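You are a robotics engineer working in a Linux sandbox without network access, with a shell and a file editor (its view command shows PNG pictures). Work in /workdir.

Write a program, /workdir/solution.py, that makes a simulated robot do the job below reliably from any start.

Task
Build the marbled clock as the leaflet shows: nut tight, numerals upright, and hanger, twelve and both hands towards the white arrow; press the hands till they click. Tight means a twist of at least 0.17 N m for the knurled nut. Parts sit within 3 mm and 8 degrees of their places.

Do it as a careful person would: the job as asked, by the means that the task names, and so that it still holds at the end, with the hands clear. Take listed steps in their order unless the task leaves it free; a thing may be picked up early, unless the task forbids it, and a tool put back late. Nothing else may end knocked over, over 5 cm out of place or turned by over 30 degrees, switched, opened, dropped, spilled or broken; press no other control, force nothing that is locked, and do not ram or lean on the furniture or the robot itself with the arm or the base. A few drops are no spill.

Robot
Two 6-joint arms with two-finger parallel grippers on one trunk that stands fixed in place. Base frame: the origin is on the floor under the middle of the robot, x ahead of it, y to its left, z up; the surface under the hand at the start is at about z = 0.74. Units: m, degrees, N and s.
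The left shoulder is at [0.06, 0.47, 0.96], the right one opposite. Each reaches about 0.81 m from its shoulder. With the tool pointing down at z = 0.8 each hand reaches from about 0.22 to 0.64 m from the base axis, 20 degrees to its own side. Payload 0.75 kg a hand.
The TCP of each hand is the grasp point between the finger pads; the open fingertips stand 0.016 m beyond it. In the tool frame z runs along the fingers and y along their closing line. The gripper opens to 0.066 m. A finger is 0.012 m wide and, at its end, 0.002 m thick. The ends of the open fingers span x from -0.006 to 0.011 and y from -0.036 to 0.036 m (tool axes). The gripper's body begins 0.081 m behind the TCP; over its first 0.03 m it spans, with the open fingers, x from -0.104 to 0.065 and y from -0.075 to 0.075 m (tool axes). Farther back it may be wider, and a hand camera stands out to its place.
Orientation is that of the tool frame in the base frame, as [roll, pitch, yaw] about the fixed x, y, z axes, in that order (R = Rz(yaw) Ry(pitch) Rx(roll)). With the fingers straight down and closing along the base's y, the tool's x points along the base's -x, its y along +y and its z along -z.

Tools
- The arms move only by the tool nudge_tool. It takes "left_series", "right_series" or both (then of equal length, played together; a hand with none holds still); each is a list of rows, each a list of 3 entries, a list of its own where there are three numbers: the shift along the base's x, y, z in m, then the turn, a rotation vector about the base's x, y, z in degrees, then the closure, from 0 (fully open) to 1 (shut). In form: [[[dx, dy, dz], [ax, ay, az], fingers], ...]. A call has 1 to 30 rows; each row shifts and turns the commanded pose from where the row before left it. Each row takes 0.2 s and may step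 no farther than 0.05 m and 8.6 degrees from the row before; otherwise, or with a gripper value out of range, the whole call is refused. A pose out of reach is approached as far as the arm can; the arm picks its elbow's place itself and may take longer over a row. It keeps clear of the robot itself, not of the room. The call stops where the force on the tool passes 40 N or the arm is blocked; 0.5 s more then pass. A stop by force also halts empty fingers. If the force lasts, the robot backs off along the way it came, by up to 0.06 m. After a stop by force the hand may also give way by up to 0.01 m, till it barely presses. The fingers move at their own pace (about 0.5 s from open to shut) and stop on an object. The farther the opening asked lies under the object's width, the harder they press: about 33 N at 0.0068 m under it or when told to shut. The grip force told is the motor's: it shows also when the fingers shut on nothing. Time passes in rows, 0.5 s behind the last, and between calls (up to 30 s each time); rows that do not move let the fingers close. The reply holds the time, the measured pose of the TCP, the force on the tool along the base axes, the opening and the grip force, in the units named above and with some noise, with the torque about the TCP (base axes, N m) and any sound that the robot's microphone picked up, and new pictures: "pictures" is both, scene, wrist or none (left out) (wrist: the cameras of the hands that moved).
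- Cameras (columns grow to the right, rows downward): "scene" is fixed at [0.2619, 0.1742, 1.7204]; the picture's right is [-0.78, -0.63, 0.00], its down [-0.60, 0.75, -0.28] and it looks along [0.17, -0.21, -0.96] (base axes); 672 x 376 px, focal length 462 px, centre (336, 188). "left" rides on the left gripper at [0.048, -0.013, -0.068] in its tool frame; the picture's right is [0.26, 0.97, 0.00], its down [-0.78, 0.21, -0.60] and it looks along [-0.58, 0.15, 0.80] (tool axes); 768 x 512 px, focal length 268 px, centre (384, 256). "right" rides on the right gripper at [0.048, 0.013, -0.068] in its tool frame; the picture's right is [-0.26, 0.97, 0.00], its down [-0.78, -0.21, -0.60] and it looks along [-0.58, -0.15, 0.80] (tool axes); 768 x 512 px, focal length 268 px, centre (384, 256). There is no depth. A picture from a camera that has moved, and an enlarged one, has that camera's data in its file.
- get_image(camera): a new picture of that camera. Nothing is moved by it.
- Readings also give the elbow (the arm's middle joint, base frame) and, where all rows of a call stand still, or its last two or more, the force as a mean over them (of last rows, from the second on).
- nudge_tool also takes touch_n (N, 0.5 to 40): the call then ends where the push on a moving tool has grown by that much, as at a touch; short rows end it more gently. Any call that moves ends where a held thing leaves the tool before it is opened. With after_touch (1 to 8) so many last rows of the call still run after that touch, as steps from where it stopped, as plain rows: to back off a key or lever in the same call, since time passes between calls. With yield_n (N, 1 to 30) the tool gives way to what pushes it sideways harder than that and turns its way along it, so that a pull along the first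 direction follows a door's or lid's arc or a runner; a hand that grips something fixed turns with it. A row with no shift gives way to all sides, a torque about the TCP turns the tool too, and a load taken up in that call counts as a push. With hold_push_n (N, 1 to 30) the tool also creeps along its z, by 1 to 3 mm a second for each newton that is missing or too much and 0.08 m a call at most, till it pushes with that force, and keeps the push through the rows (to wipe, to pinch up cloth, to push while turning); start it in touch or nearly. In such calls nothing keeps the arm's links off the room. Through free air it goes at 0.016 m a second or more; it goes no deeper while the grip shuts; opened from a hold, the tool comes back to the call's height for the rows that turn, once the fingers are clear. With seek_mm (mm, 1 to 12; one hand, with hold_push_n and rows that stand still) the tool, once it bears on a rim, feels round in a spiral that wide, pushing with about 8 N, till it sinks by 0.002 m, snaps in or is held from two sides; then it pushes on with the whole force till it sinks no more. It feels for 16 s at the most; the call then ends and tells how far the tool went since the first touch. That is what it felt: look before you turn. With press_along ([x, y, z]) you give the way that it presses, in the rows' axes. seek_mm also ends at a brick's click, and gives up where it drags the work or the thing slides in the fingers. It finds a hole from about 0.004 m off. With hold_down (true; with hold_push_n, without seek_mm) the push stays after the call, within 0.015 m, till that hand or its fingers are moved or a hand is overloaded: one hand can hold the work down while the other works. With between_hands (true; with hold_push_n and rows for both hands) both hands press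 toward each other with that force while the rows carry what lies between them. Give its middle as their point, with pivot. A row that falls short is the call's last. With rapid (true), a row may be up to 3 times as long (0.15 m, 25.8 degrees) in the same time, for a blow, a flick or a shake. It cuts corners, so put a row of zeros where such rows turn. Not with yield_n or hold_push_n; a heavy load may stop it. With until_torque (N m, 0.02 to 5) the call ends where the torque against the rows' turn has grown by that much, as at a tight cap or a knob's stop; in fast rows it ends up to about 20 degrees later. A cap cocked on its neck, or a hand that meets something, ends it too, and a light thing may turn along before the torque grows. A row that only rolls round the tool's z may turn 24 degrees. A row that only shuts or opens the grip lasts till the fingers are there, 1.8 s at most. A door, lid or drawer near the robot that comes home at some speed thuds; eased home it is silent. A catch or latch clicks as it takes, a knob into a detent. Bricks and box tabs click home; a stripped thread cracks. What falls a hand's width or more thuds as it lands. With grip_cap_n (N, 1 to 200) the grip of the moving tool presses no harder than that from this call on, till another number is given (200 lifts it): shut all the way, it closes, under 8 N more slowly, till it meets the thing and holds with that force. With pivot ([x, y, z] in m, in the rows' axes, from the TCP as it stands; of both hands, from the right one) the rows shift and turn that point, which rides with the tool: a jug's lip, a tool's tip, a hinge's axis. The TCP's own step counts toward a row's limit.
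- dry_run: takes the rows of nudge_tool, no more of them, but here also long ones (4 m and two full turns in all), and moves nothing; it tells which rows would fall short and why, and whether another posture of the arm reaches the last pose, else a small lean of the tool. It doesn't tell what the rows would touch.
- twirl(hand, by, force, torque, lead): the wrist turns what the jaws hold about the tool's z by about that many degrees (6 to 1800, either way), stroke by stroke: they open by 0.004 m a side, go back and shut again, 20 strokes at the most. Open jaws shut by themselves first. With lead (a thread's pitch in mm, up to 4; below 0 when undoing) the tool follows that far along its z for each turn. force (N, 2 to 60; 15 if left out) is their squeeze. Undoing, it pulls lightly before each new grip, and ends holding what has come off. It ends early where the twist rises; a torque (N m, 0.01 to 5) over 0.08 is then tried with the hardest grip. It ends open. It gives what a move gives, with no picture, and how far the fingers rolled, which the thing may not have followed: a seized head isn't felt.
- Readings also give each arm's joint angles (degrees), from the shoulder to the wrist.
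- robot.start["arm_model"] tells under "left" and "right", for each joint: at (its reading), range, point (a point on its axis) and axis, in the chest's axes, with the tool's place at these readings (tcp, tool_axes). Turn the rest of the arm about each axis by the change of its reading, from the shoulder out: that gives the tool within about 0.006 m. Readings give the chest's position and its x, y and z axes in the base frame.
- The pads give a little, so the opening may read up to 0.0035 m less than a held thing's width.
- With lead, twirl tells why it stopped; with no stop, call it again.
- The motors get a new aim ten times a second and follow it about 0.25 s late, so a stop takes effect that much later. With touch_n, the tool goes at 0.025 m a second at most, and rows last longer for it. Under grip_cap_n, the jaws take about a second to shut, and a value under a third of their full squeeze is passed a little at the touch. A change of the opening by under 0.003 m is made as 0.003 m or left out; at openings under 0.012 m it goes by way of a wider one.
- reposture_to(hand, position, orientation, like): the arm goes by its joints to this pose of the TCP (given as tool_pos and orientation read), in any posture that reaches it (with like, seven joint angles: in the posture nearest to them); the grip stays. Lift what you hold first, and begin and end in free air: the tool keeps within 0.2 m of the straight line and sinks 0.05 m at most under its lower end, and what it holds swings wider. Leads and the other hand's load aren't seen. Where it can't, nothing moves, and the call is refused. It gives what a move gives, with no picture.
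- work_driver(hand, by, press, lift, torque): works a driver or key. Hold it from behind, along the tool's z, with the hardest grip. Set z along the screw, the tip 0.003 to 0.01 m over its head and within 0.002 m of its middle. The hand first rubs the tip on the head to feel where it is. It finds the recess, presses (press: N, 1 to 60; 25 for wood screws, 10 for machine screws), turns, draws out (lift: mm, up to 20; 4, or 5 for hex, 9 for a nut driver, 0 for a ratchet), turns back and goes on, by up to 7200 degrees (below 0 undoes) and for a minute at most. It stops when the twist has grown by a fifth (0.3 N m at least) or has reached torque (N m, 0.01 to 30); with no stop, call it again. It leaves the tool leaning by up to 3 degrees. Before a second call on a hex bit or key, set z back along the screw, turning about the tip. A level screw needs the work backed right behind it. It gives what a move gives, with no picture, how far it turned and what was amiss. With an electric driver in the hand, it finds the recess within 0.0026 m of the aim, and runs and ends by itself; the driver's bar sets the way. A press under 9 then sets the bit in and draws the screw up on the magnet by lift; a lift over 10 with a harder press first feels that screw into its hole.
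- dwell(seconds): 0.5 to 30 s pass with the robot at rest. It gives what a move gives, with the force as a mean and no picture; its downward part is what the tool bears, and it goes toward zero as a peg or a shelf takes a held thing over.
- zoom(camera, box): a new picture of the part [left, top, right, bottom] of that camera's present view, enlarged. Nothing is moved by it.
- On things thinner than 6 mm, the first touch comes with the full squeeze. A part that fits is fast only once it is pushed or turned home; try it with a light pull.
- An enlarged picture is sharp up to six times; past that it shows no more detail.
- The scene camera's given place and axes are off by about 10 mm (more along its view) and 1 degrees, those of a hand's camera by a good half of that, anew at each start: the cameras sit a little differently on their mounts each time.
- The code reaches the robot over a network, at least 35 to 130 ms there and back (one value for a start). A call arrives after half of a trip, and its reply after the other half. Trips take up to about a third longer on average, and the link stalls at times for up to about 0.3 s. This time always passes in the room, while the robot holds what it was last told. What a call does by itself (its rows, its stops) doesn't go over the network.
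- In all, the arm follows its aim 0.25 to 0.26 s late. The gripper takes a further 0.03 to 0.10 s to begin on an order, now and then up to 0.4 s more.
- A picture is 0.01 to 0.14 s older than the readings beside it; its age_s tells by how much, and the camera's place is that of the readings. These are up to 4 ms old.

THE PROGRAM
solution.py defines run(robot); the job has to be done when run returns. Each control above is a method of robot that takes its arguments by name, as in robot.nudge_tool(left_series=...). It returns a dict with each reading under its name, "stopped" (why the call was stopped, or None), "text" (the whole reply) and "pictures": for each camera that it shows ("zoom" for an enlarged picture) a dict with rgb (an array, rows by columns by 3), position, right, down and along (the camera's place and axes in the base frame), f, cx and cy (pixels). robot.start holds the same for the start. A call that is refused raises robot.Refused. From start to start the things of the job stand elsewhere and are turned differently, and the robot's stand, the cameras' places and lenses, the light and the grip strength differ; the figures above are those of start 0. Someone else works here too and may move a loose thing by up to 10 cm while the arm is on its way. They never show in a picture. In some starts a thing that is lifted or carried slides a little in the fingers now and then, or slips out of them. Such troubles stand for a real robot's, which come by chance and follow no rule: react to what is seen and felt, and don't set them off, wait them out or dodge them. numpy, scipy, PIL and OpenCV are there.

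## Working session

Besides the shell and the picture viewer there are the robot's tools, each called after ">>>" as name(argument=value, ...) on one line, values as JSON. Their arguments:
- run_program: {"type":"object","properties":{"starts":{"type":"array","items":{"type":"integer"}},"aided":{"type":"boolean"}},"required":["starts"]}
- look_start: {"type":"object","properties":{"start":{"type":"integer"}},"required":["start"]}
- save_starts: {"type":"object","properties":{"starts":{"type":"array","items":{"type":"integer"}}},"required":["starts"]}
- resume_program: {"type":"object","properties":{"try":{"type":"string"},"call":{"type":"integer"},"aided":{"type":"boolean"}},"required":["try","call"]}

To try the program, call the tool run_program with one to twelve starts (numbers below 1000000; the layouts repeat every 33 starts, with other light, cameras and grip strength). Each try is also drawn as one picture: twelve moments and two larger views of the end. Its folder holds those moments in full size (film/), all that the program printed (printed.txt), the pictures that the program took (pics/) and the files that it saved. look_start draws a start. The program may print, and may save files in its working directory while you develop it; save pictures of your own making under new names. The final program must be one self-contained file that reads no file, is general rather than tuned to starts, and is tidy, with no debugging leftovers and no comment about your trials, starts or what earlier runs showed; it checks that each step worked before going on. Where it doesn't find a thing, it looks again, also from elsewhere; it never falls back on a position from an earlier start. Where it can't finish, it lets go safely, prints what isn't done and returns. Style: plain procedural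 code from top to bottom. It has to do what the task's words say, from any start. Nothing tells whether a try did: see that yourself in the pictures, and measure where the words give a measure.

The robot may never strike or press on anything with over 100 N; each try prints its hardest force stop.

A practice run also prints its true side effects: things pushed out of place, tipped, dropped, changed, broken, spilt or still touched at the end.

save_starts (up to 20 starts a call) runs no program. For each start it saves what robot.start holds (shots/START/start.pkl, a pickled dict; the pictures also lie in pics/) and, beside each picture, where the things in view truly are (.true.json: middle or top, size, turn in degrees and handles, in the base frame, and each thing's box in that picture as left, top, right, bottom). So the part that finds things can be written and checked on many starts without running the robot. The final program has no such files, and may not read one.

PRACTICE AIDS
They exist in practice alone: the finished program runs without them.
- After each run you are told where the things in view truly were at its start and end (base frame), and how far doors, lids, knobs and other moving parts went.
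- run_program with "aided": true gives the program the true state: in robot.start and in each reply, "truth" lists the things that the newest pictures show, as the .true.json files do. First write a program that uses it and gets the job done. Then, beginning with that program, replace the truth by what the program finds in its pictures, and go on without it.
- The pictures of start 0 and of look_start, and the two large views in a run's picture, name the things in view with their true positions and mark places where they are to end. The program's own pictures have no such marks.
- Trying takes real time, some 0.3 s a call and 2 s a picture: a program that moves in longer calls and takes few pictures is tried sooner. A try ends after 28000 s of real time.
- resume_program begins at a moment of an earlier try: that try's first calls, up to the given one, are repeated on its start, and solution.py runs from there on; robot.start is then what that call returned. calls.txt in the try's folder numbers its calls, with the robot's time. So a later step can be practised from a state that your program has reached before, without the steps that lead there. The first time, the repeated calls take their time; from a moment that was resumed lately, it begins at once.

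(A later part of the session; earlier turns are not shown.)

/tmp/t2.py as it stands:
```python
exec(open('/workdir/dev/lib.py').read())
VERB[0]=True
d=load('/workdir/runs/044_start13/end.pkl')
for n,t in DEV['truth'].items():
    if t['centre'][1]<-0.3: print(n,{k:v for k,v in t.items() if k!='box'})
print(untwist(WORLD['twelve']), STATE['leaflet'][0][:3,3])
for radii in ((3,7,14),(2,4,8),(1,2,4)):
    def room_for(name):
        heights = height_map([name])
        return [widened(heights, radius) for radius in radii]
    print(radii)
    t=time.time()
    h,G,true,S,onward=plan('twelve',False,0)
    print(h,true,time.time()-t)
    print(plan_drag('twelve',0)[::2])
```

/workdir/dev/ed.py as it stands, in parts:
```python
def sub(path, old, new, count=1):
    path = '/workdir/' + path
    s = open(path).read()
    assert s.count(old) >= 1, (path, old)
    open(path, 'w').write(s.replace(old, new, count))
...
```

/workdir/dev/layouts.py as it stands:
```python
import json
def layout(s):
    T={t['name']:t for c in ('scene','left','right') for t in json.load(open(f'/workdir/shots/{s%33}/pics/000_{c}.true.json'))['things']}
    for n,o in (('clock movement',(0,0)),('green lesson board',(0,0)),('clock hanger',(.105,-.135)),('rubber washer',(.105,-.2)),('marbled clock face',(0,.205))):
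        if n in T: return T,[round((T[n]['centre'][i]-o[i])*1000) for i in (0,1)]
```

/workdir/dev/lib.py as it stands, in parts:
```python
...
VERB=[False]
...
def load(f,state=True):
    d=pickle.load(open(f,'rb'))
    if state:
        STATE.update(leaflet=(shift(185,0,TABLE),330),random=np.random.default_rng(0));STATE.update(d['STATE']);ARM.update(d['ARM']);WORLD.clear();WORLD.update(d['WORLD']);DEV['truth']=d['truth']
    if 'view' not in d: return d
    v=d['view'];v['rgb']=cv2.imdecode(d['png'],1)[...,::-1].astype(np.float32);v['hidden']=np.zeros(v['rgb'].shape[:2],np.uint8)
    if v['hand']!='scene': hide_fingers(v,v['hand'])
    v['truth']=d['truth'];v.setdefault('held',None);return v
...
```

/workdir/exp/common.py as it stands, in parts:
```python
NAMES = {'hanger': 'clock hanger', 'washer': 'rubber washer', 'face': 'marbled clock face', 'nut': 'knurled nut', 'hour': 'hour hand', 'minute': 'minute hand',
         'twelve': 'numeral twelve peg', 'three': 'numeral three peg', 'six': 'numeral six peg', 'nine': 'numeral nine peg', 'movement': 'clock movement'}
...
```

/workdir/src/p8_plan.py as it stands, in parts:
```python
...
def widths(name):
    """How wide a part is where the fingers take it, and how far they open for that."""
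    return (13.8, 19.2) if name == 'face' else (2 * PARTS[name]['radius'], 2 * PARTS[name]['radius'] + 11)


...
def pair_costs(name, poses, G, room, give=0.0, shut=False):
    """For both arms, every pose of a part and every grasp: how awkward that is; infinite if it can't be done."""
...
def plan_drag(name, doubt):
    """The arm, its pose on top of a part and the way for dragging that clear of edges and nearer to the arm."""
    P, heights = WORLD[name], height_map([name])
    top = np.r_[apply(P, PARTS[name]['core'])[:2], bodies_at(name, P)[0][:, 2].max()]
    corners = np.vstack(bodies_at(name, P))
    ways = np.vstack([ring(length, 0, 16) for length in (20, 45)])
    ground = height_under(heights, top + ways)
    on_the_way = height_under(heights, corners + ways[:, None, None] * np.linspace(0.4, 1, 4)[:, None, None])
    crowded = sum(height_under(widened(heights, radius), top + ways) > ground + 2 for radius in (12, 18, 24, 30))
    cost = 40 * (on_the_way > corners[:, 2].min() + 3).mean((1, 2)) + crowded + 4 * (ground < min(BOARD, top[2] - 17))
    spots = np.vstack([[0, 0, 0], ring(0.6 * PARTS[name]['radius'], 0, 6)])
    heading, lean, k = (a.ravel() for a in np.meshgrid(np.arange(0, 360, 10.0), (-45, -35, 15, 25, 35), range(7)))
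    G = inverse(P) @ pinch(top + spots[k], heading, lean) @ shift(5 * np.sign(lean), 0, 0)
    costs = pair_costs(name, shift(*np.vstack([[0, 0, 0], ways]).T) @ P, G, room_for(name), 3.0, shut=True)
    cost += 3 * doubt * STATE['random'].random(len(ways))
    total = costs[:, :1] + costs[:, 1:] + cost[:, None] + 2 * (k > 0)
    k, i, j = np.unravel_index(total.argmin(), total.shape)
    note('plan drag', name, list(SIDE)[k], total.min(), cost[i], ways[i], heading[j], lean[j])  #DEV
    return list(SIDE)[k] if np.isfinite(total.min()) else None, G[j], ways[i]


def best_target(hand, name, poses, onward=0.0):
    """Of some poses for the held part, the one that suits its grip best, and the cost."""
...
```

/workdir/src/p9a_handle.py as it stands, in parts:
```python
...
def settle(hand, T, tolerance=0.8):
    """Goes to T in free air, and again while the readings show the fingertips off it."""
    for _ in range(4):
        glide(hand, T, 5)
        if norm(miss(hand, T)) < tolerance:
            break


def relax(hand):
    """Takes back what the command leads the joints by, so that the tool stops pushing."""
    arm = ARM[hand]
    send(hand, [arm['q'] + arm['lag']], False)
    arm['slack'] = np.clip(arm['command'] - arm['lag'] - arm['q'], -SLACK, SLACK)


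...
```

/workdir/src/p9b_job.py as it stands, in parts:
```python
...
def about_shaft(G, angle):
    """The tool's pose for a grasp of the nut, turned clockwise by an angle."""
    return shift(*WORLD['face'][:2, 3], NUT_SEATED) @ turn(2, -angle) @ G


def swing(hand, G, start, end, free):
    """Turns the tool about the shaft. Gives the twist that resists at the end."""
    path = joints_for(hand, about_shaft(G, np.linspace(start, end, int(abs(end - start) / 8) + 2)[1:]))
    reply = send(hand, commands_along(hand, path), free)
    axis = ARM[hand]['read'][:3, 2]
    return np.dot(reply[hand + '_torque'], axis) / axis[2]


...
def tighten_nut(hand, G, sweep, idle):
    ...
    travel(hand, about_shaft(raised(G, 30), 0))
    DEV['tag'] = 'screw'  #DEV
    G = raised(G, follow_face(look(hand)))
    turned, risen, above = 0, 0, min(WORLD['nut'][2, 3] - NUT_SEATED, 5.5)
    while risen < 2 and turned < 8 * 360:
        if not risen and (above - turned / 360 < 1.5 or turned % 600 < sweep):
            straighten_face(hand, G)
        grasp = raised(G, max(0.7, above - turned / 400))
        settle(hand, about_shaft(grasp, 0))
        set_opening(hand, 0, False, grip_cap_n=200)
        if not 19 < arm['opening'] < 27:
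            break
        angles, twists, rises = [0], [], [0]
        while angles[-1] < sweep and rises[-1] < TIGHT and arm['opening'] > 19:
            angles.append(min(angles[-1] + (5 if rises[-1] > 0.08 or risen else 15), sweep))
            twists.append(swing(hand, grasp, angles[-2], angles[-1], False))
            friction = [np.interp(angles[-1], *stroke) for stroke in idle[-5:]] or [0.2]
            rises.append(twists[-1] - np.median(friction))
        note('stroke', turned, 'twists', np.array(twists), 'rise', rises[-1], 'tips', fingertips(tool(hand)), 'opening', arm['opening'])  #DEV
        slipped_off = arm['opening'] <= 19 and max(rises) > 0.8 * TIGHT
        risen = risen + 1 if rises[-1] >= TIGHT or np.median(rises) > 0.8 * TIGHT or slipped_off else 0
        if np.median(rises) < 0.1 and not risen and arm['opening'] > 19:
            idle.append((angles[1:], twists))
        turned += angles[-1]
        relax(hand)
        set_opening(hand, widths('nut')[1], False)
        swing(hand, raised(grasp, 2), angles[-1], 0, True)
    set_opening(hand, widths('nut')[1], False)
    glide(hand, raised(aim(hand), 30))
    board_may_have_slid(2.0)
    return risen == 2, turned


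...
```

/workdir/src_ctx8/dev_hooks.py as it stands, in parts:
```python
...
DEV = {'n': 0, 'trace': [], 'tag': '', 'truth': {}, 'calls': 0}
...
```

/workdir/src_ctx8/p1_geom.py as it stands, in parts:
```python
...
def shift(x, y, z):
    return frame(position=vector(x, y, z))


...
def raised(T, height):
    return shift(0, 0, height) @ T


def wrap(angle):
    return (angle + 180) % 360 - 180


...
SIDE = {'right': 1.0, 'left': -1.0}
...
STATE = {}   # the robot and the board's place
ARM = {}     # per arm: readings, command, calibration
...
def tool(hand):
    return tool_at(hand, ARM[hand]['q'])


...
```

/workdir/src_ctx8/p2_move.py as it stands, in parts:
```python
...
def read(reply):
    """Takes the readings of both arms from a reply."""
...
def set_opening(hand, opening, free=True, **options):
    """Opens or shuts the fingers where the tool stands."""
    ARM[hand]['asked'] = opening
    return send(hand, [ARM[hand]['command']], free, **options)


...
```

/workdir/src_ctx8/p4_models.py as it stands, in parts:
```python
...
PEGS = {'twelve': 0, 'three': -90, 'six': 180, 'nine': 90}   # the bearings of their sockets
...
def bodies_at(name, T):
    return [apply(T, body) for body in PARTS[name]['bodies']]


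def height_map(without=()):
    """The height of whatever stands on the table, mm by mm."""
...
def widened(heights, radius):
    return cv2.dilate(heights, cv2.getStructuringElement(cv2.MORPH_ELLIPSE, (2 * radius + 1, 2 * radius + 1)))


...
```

```bash
cd /workdir && cat > dev/yaws.py <<'EOF'
import glob,re,sys
for d in sorted([d for r in sys.argv[1:] for d in glob.glob('/workdir/runs/%s_*'%r)],key=lambda d:int(d.split('start')[1])):
    out=[]
    for l in open(d+'/notes.txt'):
        w=l.split()
        if len(w)>2 and w[1]=='STEP' and w[2] in ('hanger','washer','face','nut','minute'):
            y=dict(re.findall(r"\('(movement|hanger|face)', array\([^)]*\), ([-\d.]+)", l.replace('np.float64(','')))
            out.append('%s m%3d h%3d f%3d'%(w[2][:3],*[float(y.get(k,99)) for k in ('movement','hanger','face')]))
    print('%-14s'%d.split('/')[-1],' | '.join(out))
EOF
python3 dev/yaws.py 043 044; grep -h "point\|check hanger" runs/044_start21/notes.txt | head -8 | cut -c1-160;  grep -h "point\|check hanger" runs/044_start24/notes.txt | head -8| cut -c1-160
```

```text
043_start0     han m  0 h-178 f 25 | was m  0 h-178 f 25 | fac m  0 h-178 f  1 | nut m -1 h-179 f -1 | min m  0 h-178 f  0
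044_start3     han m  0 h  1 f 25 | was m  0 h  1 f 25 | fac m  0 h  1 f  2 | nut m  0 h  0 f  1 | min m  0 h  0 f  0
043_start8     han m  0 h  1 f 25 | was m  0 h  1 f 25 | fac m  0 h  1 f  2 | nut m -1 h -3 f -2 | min m  0 h -2 f -1
043_start9     han m  0 h  1 f 25 | was m  0 h  1 f 25 | fac m  0 h  1 f  1 | nut m -1 h  1 f -1
044_start9     han m  0 h  1 f 25 | was m  0 h  1 f 25 | fac m  0 h  0 f  1 | nut m  0 h  1 f  1 | min m  0 h  0 f  1
044_start10    han m  0 h  2 f 25 | was m  0 h  2 f 25 | fac m  0 h  2 f  0 | nut m  0 h -1 f  1 | min m  0 h -1 f  1
043_start11    han m  0 h  1 f 25 | was m  0 h  1 f 25 | fac m  0 h  1 f  2 | nut m  0 h  0 f -1 | min m  0 h  0 f -1
044_start12    han m  0 h  1 f 25 | was m  0 h  1 f 25 | fac m  0 h  1 f  1 | nut m  0 h -2 f -1 | min m  0 h -2 f -1
043_start13    han m  0 h -1 f 25 | was m  0 h -1 f 25 | fac m  0 h -1 f  0 | nut m  0 h -1 f  0
044_start13    han m  0 h  2 f 25 | was m  0 h  2 f 25 | fac m  0 h  2 f  2 | nut m  0 h  2 f  2
043_start14    han m  0 h  1 f 25 | was m  0 h  1 f 25 | fac m  0 h  1 f  1 | nut m -1 h -1 f -1 | min m  0 h  1 f  1
044_start15    han m  0 h  1 f 25 | was m  0 h  1 f 25 | fac m  0 h  2 f  2 | nut m -1 h -3 f -1 | min m  0 h -3 f -2
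043_start16    han m  0 h  2 f 25 | was m  0 h  2 f 25 | fac m  0 h  2 f  2 | nut m -1 h -1 f -2 | min m  0 h  1 f -1
043_start17    han m  0 h  2 f 25 | was m  0 h  2 f 25 | fac m  0 h  2 f  2 | nut m -1 h -3 f -2 | min m  0 h -2 f -1
044_start18    han m  0 h  1 f 25 | was m  0 h  1 f 25 | fac m  0 h  1 f  1 | nut m -1 h -1 f -2 | min m  0 h -2 f -3
044_start19    han m  0 h  0 f 25 | was m  0 h  0 f 25 | fac m  0 h  1 f  2 | nut m -1 h -3 f -1 | min m  0 h -1 f  1
043_start21    han m  0 h  2 f 25 | was m  0 h  2 f 25 | fac m  0 h  2 f  3 | nut m  0 h  0 f  0 | min m  0 h  0 f -1
044_start21    han m  0 h  2 f 25 | was m  0 h  2 f 25 | fac m  0 h  2 f  2 | nut m -1 h  5 f  0 | min m  0 h  6 f  1
044_start23    han m  0 h  0 f 25 | was m  0 h -1 f 25 | fac m  0 h  0 f  2 | nut m  0 h -3 f  0 | min m  0 h -4 f -1
044_start24    han m  0 h  2 f 25 | was m  0 h  2 f 25 | fac m  0 h  1 f  1 | nut m -1 h -7 f  0 | min m  0 h -6 f  1
043_start26    han m  0 h  2 f 25 | was m  0 h  2 f 25 | fac m  0 h  2 f  1 | nut m -1 h  0 f -1 | min m  0 h  1 f  0
044_start26    han m  0 h  1 f 25 | was m  0 h  1 f 25 | fac m  0 h  1 f  0 | nut m  0 h  1 f  0 | min m  0 h  1 f  0
043_start27    han m  0 h  2 f 25 | was m  0 h  2 f 25 | fac m  0 h  2 f  2 | nut m -1 h  0 f -1 | min m  0 h  2 f  1
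043_start31    han m  0 h  1 f 25 | was m  0 h  1 f 25 | fac m  0 h  0 f  1 | nut m -1 h -4 f -3 | min m  0 h -2 f -2
 236.7 point -0.62 [ -0.23  -0.38 773.9 ] 0.92
 245.4 check hanger [ 0.63  0.91  1.   -0.06 -0.1   1.02] share 0.47 match 1.0 offsets [0. 0.]
 496.1 point 0.55 [  0.78   0.03 782.96] 2.03
1239.1 point -0.65 [  0.51  -0.66 799.06] 0.44
1276.7 point -0.54 [ -0.11   0.71 809.69] 0.44
 230.2 point -0.17 [ -1.13  -0.16 773.4 ] 0.29
 240.1 check hanger [-0.7  -0.35 -0.03 -0.02  0.43  0.2 ] share 0.71 match 1.0 offsets [0. 0.]
 368.6 point 1.6 [  1.06  -0.68 786.16] 3.69
 370.6 point 0.45 [  0.86   0.71 785.57] 3.22
1174.3 point -0.72 [ -0.38   1.09 798.93] 1.08
1220.5 point -0.44 [ -0.3    0.49 809.3 ] 0.68
```

```bash
cd /workdir && cat > /tmp/t3.py <<'EOF'
exec(open('/workdir/dev/lib.py').read())
import glob
for run in sys.argv[1:]:
    notes=[l for l in open('/workdir/runs/%s/notes.txt'%run)]
    a=[i for i,l in enumerate(notes) if 'STEP face' in l][0]; b=[i for i,l in enumerate(notes) if 'STEP nut' in l][0]
    print(run)
    for l in notes[a:b+3]:
        w=l.split()
        if len(w)<2: continue
        if w[1]=='pic':
            d=pickle.load(open('/workdir/runs/%s/v%03d.pkl'%(run,int(w[2])),'rb'))
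            t=d['truth']; print('  ',w[0],w[-1],*[ '%s %.0f'%(k,wrap(t[NAMES[k]]['yaw']+90)) for k in ('movement','hanger','washer','face','nut')], end=' |')
        if w[1]=='stroke': print(' S',end='')
        if w[1]=='face': print(' seen',l.split('[')[1].split(']')[0].split()[-1])
        if w[1]=='swing': print(l)
EOF
python3 /tmp/t3.py 044_start24 044_start21 044_start23
```

```text
044_start24Traceback (most recent call last):
  File "/tmp/t3.py", line 12, in <module>
    t=d['truth']; print('  ',w[0],w[-1],*[ '%s %.0f'%(k,wrap(t[NAMES[k]]['yaw']+90)) for k in ('movement','hanger','washer','face','nut')], end=' |')
                                                               ^^^^^
NameError: name 'NAMES' is not defined
```

```bash
cd /workdir && sed -i "1a exec(open('/workdir/exp/common.py').read())" /tmp/t3.py && python3 /tmp/t3.py 044_start24 044_start21 044_start23
```

```text
044_start24
   390.3 pick_nut movement 0 hanger 1 washer 165 face 1 nut 37 |   390.3 pick_nut movement 0 hanger 1 washer 165 face 1 nut 37 |   402.3 held_nut movement 0 hanger 1 washer 165 face 1 nut 36 |   406.5 over_nut movement 0 hanger 1 washer 165 face 1 nut 71 | seen 0.95
   406.5 held_nut movement 0 hanger 1 washer 165 face 1 nut 71 |   426.4 check_nut movement 0 hanger 1 washer 166 face 1 nut 69 | seen 1.45
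   426.4 check_nut movement 0 hanger 1 washer 166 face 1 nut 69 |   428.6 check_nut movement 0 hanger 1 washer 166 face 1 nut 69 | seen 1.31
   428.6 check_nut movement 0 hanger 1 washer 166 face 1 nut 69 | 428.6 swing 5.74 left -180.0 6 -35

   441.7 screw movement 0 hanger 1 washer 166 face 1 nut 69 | seen 1.19
   442.9 screw movement 0 hanger 1 washer 166 face 1 nut 69 | seen 1.29
 S S S S S S S   545.6 screw movement 0 hanger 1 washer 165 face 1 nut 156 | seen 0.67
 S S S S S S S   655.5 screw movement -1 hanger -5 washer 163 face 1 nut -113 | seen 0.47
 S S S   701.0 screw movement -1 hanger -5 washer 164 face 1 nut -23 | seen 0.78
 S   719.0 screw movement -1 hanger -5 washer 163 face 1 nut -112 | seen 0.71
 S   736.0 screw movement 0 hanger -5 washer 164 face 2 nut 157 | seen 1.43
 S   752.4 screw movement -1 hanger -6 washer 163 face 1 nut 67 | seen 0.66
 S   770.5 screw movement 0 hanger -5 washer 164 face 2 nut -22 | seen 1.52
 S   789.8 screw movement -1 hanger -5 washer 163 face 1 nut -112 | seen 0.99
 S   807.6 screw movement 0 hanger -5 washer 163 face 1 nut 158 | seen 1.25
 S   827.0 screw movement -1 hanger -7 washer 162 face 0 nut 68 | seen -0.39
 S S044_start21
   509.3 pick_nut movement 0 hanger 2 washer -158 face 2 nut -47 |   509.3 pick_nut movement 0 hanger 2 washer -158 face 2 nut -47 |   519.8 held_nut movement 0 hanger 2 washer -158 face 2 nut -47 |   523.8 over_nut movement 0 hanger 2 washer -158 face 2 nut -59 | seen 2.2
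   523.8 held_nut movement 0 hanger 2 washer -158 face 2 nut -59 |   542.3 check_nut movement 0 hanger 3 washer -157 face 3 nut -59 | seen 2.55
   542.3 check_nut movement 0 hanger 3 washer -157 face 3 nut -59 |   544.3 check_nut movement 0 hanger 3 washer -157 face 3 nut -59 | seen 2.5
   544.3 check_nut movement 0 hanger 3 washer -157 face 3 nut -59 | 544.3 swing 2.4 left -225.0 10 0

   553.2 screw movement 0 hanger 3 washer -157 face 3 nut -59 | seen 2.67
   554.3 screw movement 0 hanger 3 washer -157 face 3 nut -59 | seen 2.55
 S S S S   632.2 screw movement -1 hanger 0 washer -160 face 0 nut 67 | seen -0.28
 S S S S   709.2 screw movement 0 hanger 0 washer -160 face 0 nut -171 | seen 0.03
 S S   752.0 screw movement 0 hanger 0 washer -160 face -1 nut -111 | seen -0.87
   759.9 screw movement 0 hanger 2 washer -158 face 1 nut -110 | seen 1.34
 S   781.4 screw movement -1 hanger 5 washer -159 face 0 nut 99 | seen 0.14
 S   803.3 screw movement -1 hanger 5 washer -159 face 0 nut -50 | seen -0.03
 S   826.1 screw movement 0 hanger 5 washer -159 face 0 nut 161 | seen 0.12
 S   849.7 screw movement -1 hanger 4 washer -160 face -1 nut 10 | seen -1.12
   856.9 screw movement -1 hanger 5 washer -159 face 0 nut 10 | seen -0.09
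 S S044_start23
   465.1 pick_nut movement 0 hanger 0 washer -59 face 2 nut 1 |   465.1 pick_nut movement 0 hanger 0 washer -59 face 2 nut 1 |   477.7 held_nut movement 0 hanger 0 washer -59 face 2 nut 2 |   481.6 over_nut movement 0 hanger 0 washer -59 face 2 nut 1 | seen 2.14
   481.6 held_nut movement 0 hanger 0 washer -59 face 2 nut 1 |   498.5 check_nut movement 0 hanger -2 washer -60 face 2 nut 16 | seen 1.55
   498.5 check_nut movement 0 hanger -2 washer -60 face 2 nut 16 |   501.0 check_nut movement 0 hanger -2 washer -60 face 2 nut 16 | seen 1.56
   501.0 check_nut movement 0 hanger -2 washer -60 face 2 nut 16 | 501.0 swing 2.4 left -225.0 10 0

   508.4 screw movement 0 hanger -2 washer -60 face 2 nut 16 | seen 1.53
   509.4 screw movement 0 hanger -2 washer -60 face 2 nut 16 | seen 1.57
 S S S S   593.3 screw movement -1 hanger -3 washer -62 face 0 nut 144 | seen -0.27
 S S S S   676.5 screw movement -1 hanger -4 washer -63 face -1 nut -80 | seen -1.56
   686.8 screw movement -1 hanger -4 washer -63 face -1 nut -80 | seen -1.52
   694.2 screw movement -1 hanger -4 washer -63 face -1 nut -80 | seen -1.51
 S S   743.0 screw movement 0 hanger -4 washer -62 face -1 nut -6 | seen -1.23
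   751.3 screw movement 0 hanger -4 washer -62 face -1 nut -6 | seen -0.7
   759.6 screw movement 0 hanger -4 washer -62 face -1 nut -6 | seen -0.58
 S   788.5 screw movement 0 hanger -4 washer -62 face -1 nut -155 | seen -0.69
   797.4 screw movement 0 hanger -4 washer -62 face 0 nut -155 | seen -0.48
 S   821.0 screw movement 0 hanger -4 washer -62 face -1 nut 55 | seen -0.55
   829.3 screw movement 0 hanger -4 washer -62 face 0 nut 55 | seen -0.43
 S   854.4 screw movement 0 hanger -3 washer -61 face 0 nut -83 | seen -0.04
 S   878.0 screw movement 0 hanger -3 washer -62 face 0 nut 128 | seen -0.33
 S S
```

```bash
cd /workdir && cat > /tmp/e4.py <<'EOF'
import sys; sys.path.insert(0,'/workdir/dev')
from ed import *
sub('src/p8_plan.py', '''def room_for(name):
    """The heights of all but one part, widened by three margins."""
    heights = height_map([name])
    return [widened(heights, radius) for radius in (3, 7, 14)]
''', '''def room_for(name, margins=(3, 7, 14)):
    """The heights of all but one part, widened by the margins for the fingers' ends, their roots and the gripper."""
    heights = height_map([name])
    return [widened(heights, radius) for radius in margins]
''')
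sub('src/p8_plan.py', "bodies_at(name, P)[0][:, 2].max()]\n    corners", "np.vstack(bodies_at(name, P)[:1 + (name in PEGS)])[:, 2].max()]\n    corners")
sub('src/p8_plan.py', '''    costs = pair_costs(name, shift(*np.vstack([[0, 0, 0], ways]).T) @ P, G, room_for(name), 3.0, shut=True)
    cost += 3 * doubt * STATE['random'].random(len(ways))
    total = costs[:, :1] + costs[:, 1:] + cost[:, None] + 2 * (k > 0)
''', '''    cost += 3 * doubt * STATE['random'].random(len(ways))
    for margins in ((3, 7, 14), (1, 2, 4)):
        room = room_for(name, margins)
        costs = pair_costs(name, shift(*np.vstack([[0, 0, 0], ways]).T) @ P, G, room, 3.0, shut=True)
        total = costs[:, :1] + costs[:, 1:] + cost[:, None] + 2 * (k > 0)
        if np.isfinite(total.min()):
            break
''')
# experiment: watch the hanger
sub('src/p9b_job.py', '''        angles, twists, rises = [0], [], [0]
''', '''        angles, twists, rises = [0], [], [0]
        DEV['variant'] = DEV.get('variant', 0) + 1  #DEV
        watch('shut')  #DEV
        if DEV['variant'] % 2: grasp0 = grasp; grasp = raised(grasp, -3)  #DEV
''')
sub('src/p9b_job.py', '''        relax(hand)
        set_opening(hand, widths('nut')[1], False)
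        swing(hand, raised(grasp, 2), angles[-1], 0, True)
''', '''        watch('turned')  #DEV
        relax(hand)
        watch('relaxed')  #DEV
        set_opening(hand, widths('nut')[1], False)
        watch('opened')  #DEV
        if DEV['variant'] % 2: grasp = grasp0  #DEV
        swing(hand, raised(grasp, 2), angles[-1], 0, True)
''')
sub('src/p9b_job.py', '''        settle(hand, about_shaft(grasp, 0))
        set_opening(hand, 0, False, grip_cap_n=200)
''', '''        settle(hand, about_shaft(grasp, 0))
        watch('ready')  #DEV
        set_opening(hand, 0, False, grip_cap_n=200)
''')
EOF
python3 /tmp/e4.py; cat >> src/dev_hooks.py <<'EOF'


def watch(phase):
    hand = [h for h in SIDE if not ARM[h]['parked']][0]
    reply = STATE['robot'].get_image(camera=hand)
    t = {t['name']: t for t in reply.get('truth') or []}
    DEV.setdefault('watched', []).append((phase, DEV.get('variant', 0), STATE['time'], t, tool(hand), ARM[hand]['opening']))
    pickle.dump(DEV['watched'], open('watched.pkl', 'wb'))
EOF
./dev.sh; python3 /tmp/t2.py | tail -3
```

```text
plan twelve right total inf lean 5.0 G [  4.45   0.   -12.77] [ 0. -1. -0.]
plan twelve right total inf lean -55.0 G [  7.     0.24 -12.84] [-0.03  1.    0.  ]
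None False 4.592838764190674Traceback (most recent call last):
  File "/tmp/t2.py", line 15, in <module>
    print(plan_drag('twelve',0)[::2])
          ~~~~~~~~~^^^^^^^^^^^^
  File "<string>", line 1641, in plan_drag
TypeError: room_for() takes 1 positional argument but 2 were given
```

```bash
cd /workdir && cat > /tmp/t2.py <<'EOF'
exec(open('/workdir/dev/lib.py').read())
VERB[0]=True
d=load('/workdir/runs/044_start13/end.pkl')
print(plan_drag('twelve',0)[::2])
EOF
python3 /tmp/t2.py
```

```text
plan drag twelve right 11.53 0.0 [-41.57  17.22   0.  ] 140.0 -45
('right', array([-41.57,  17.22,   0.  ]))
```

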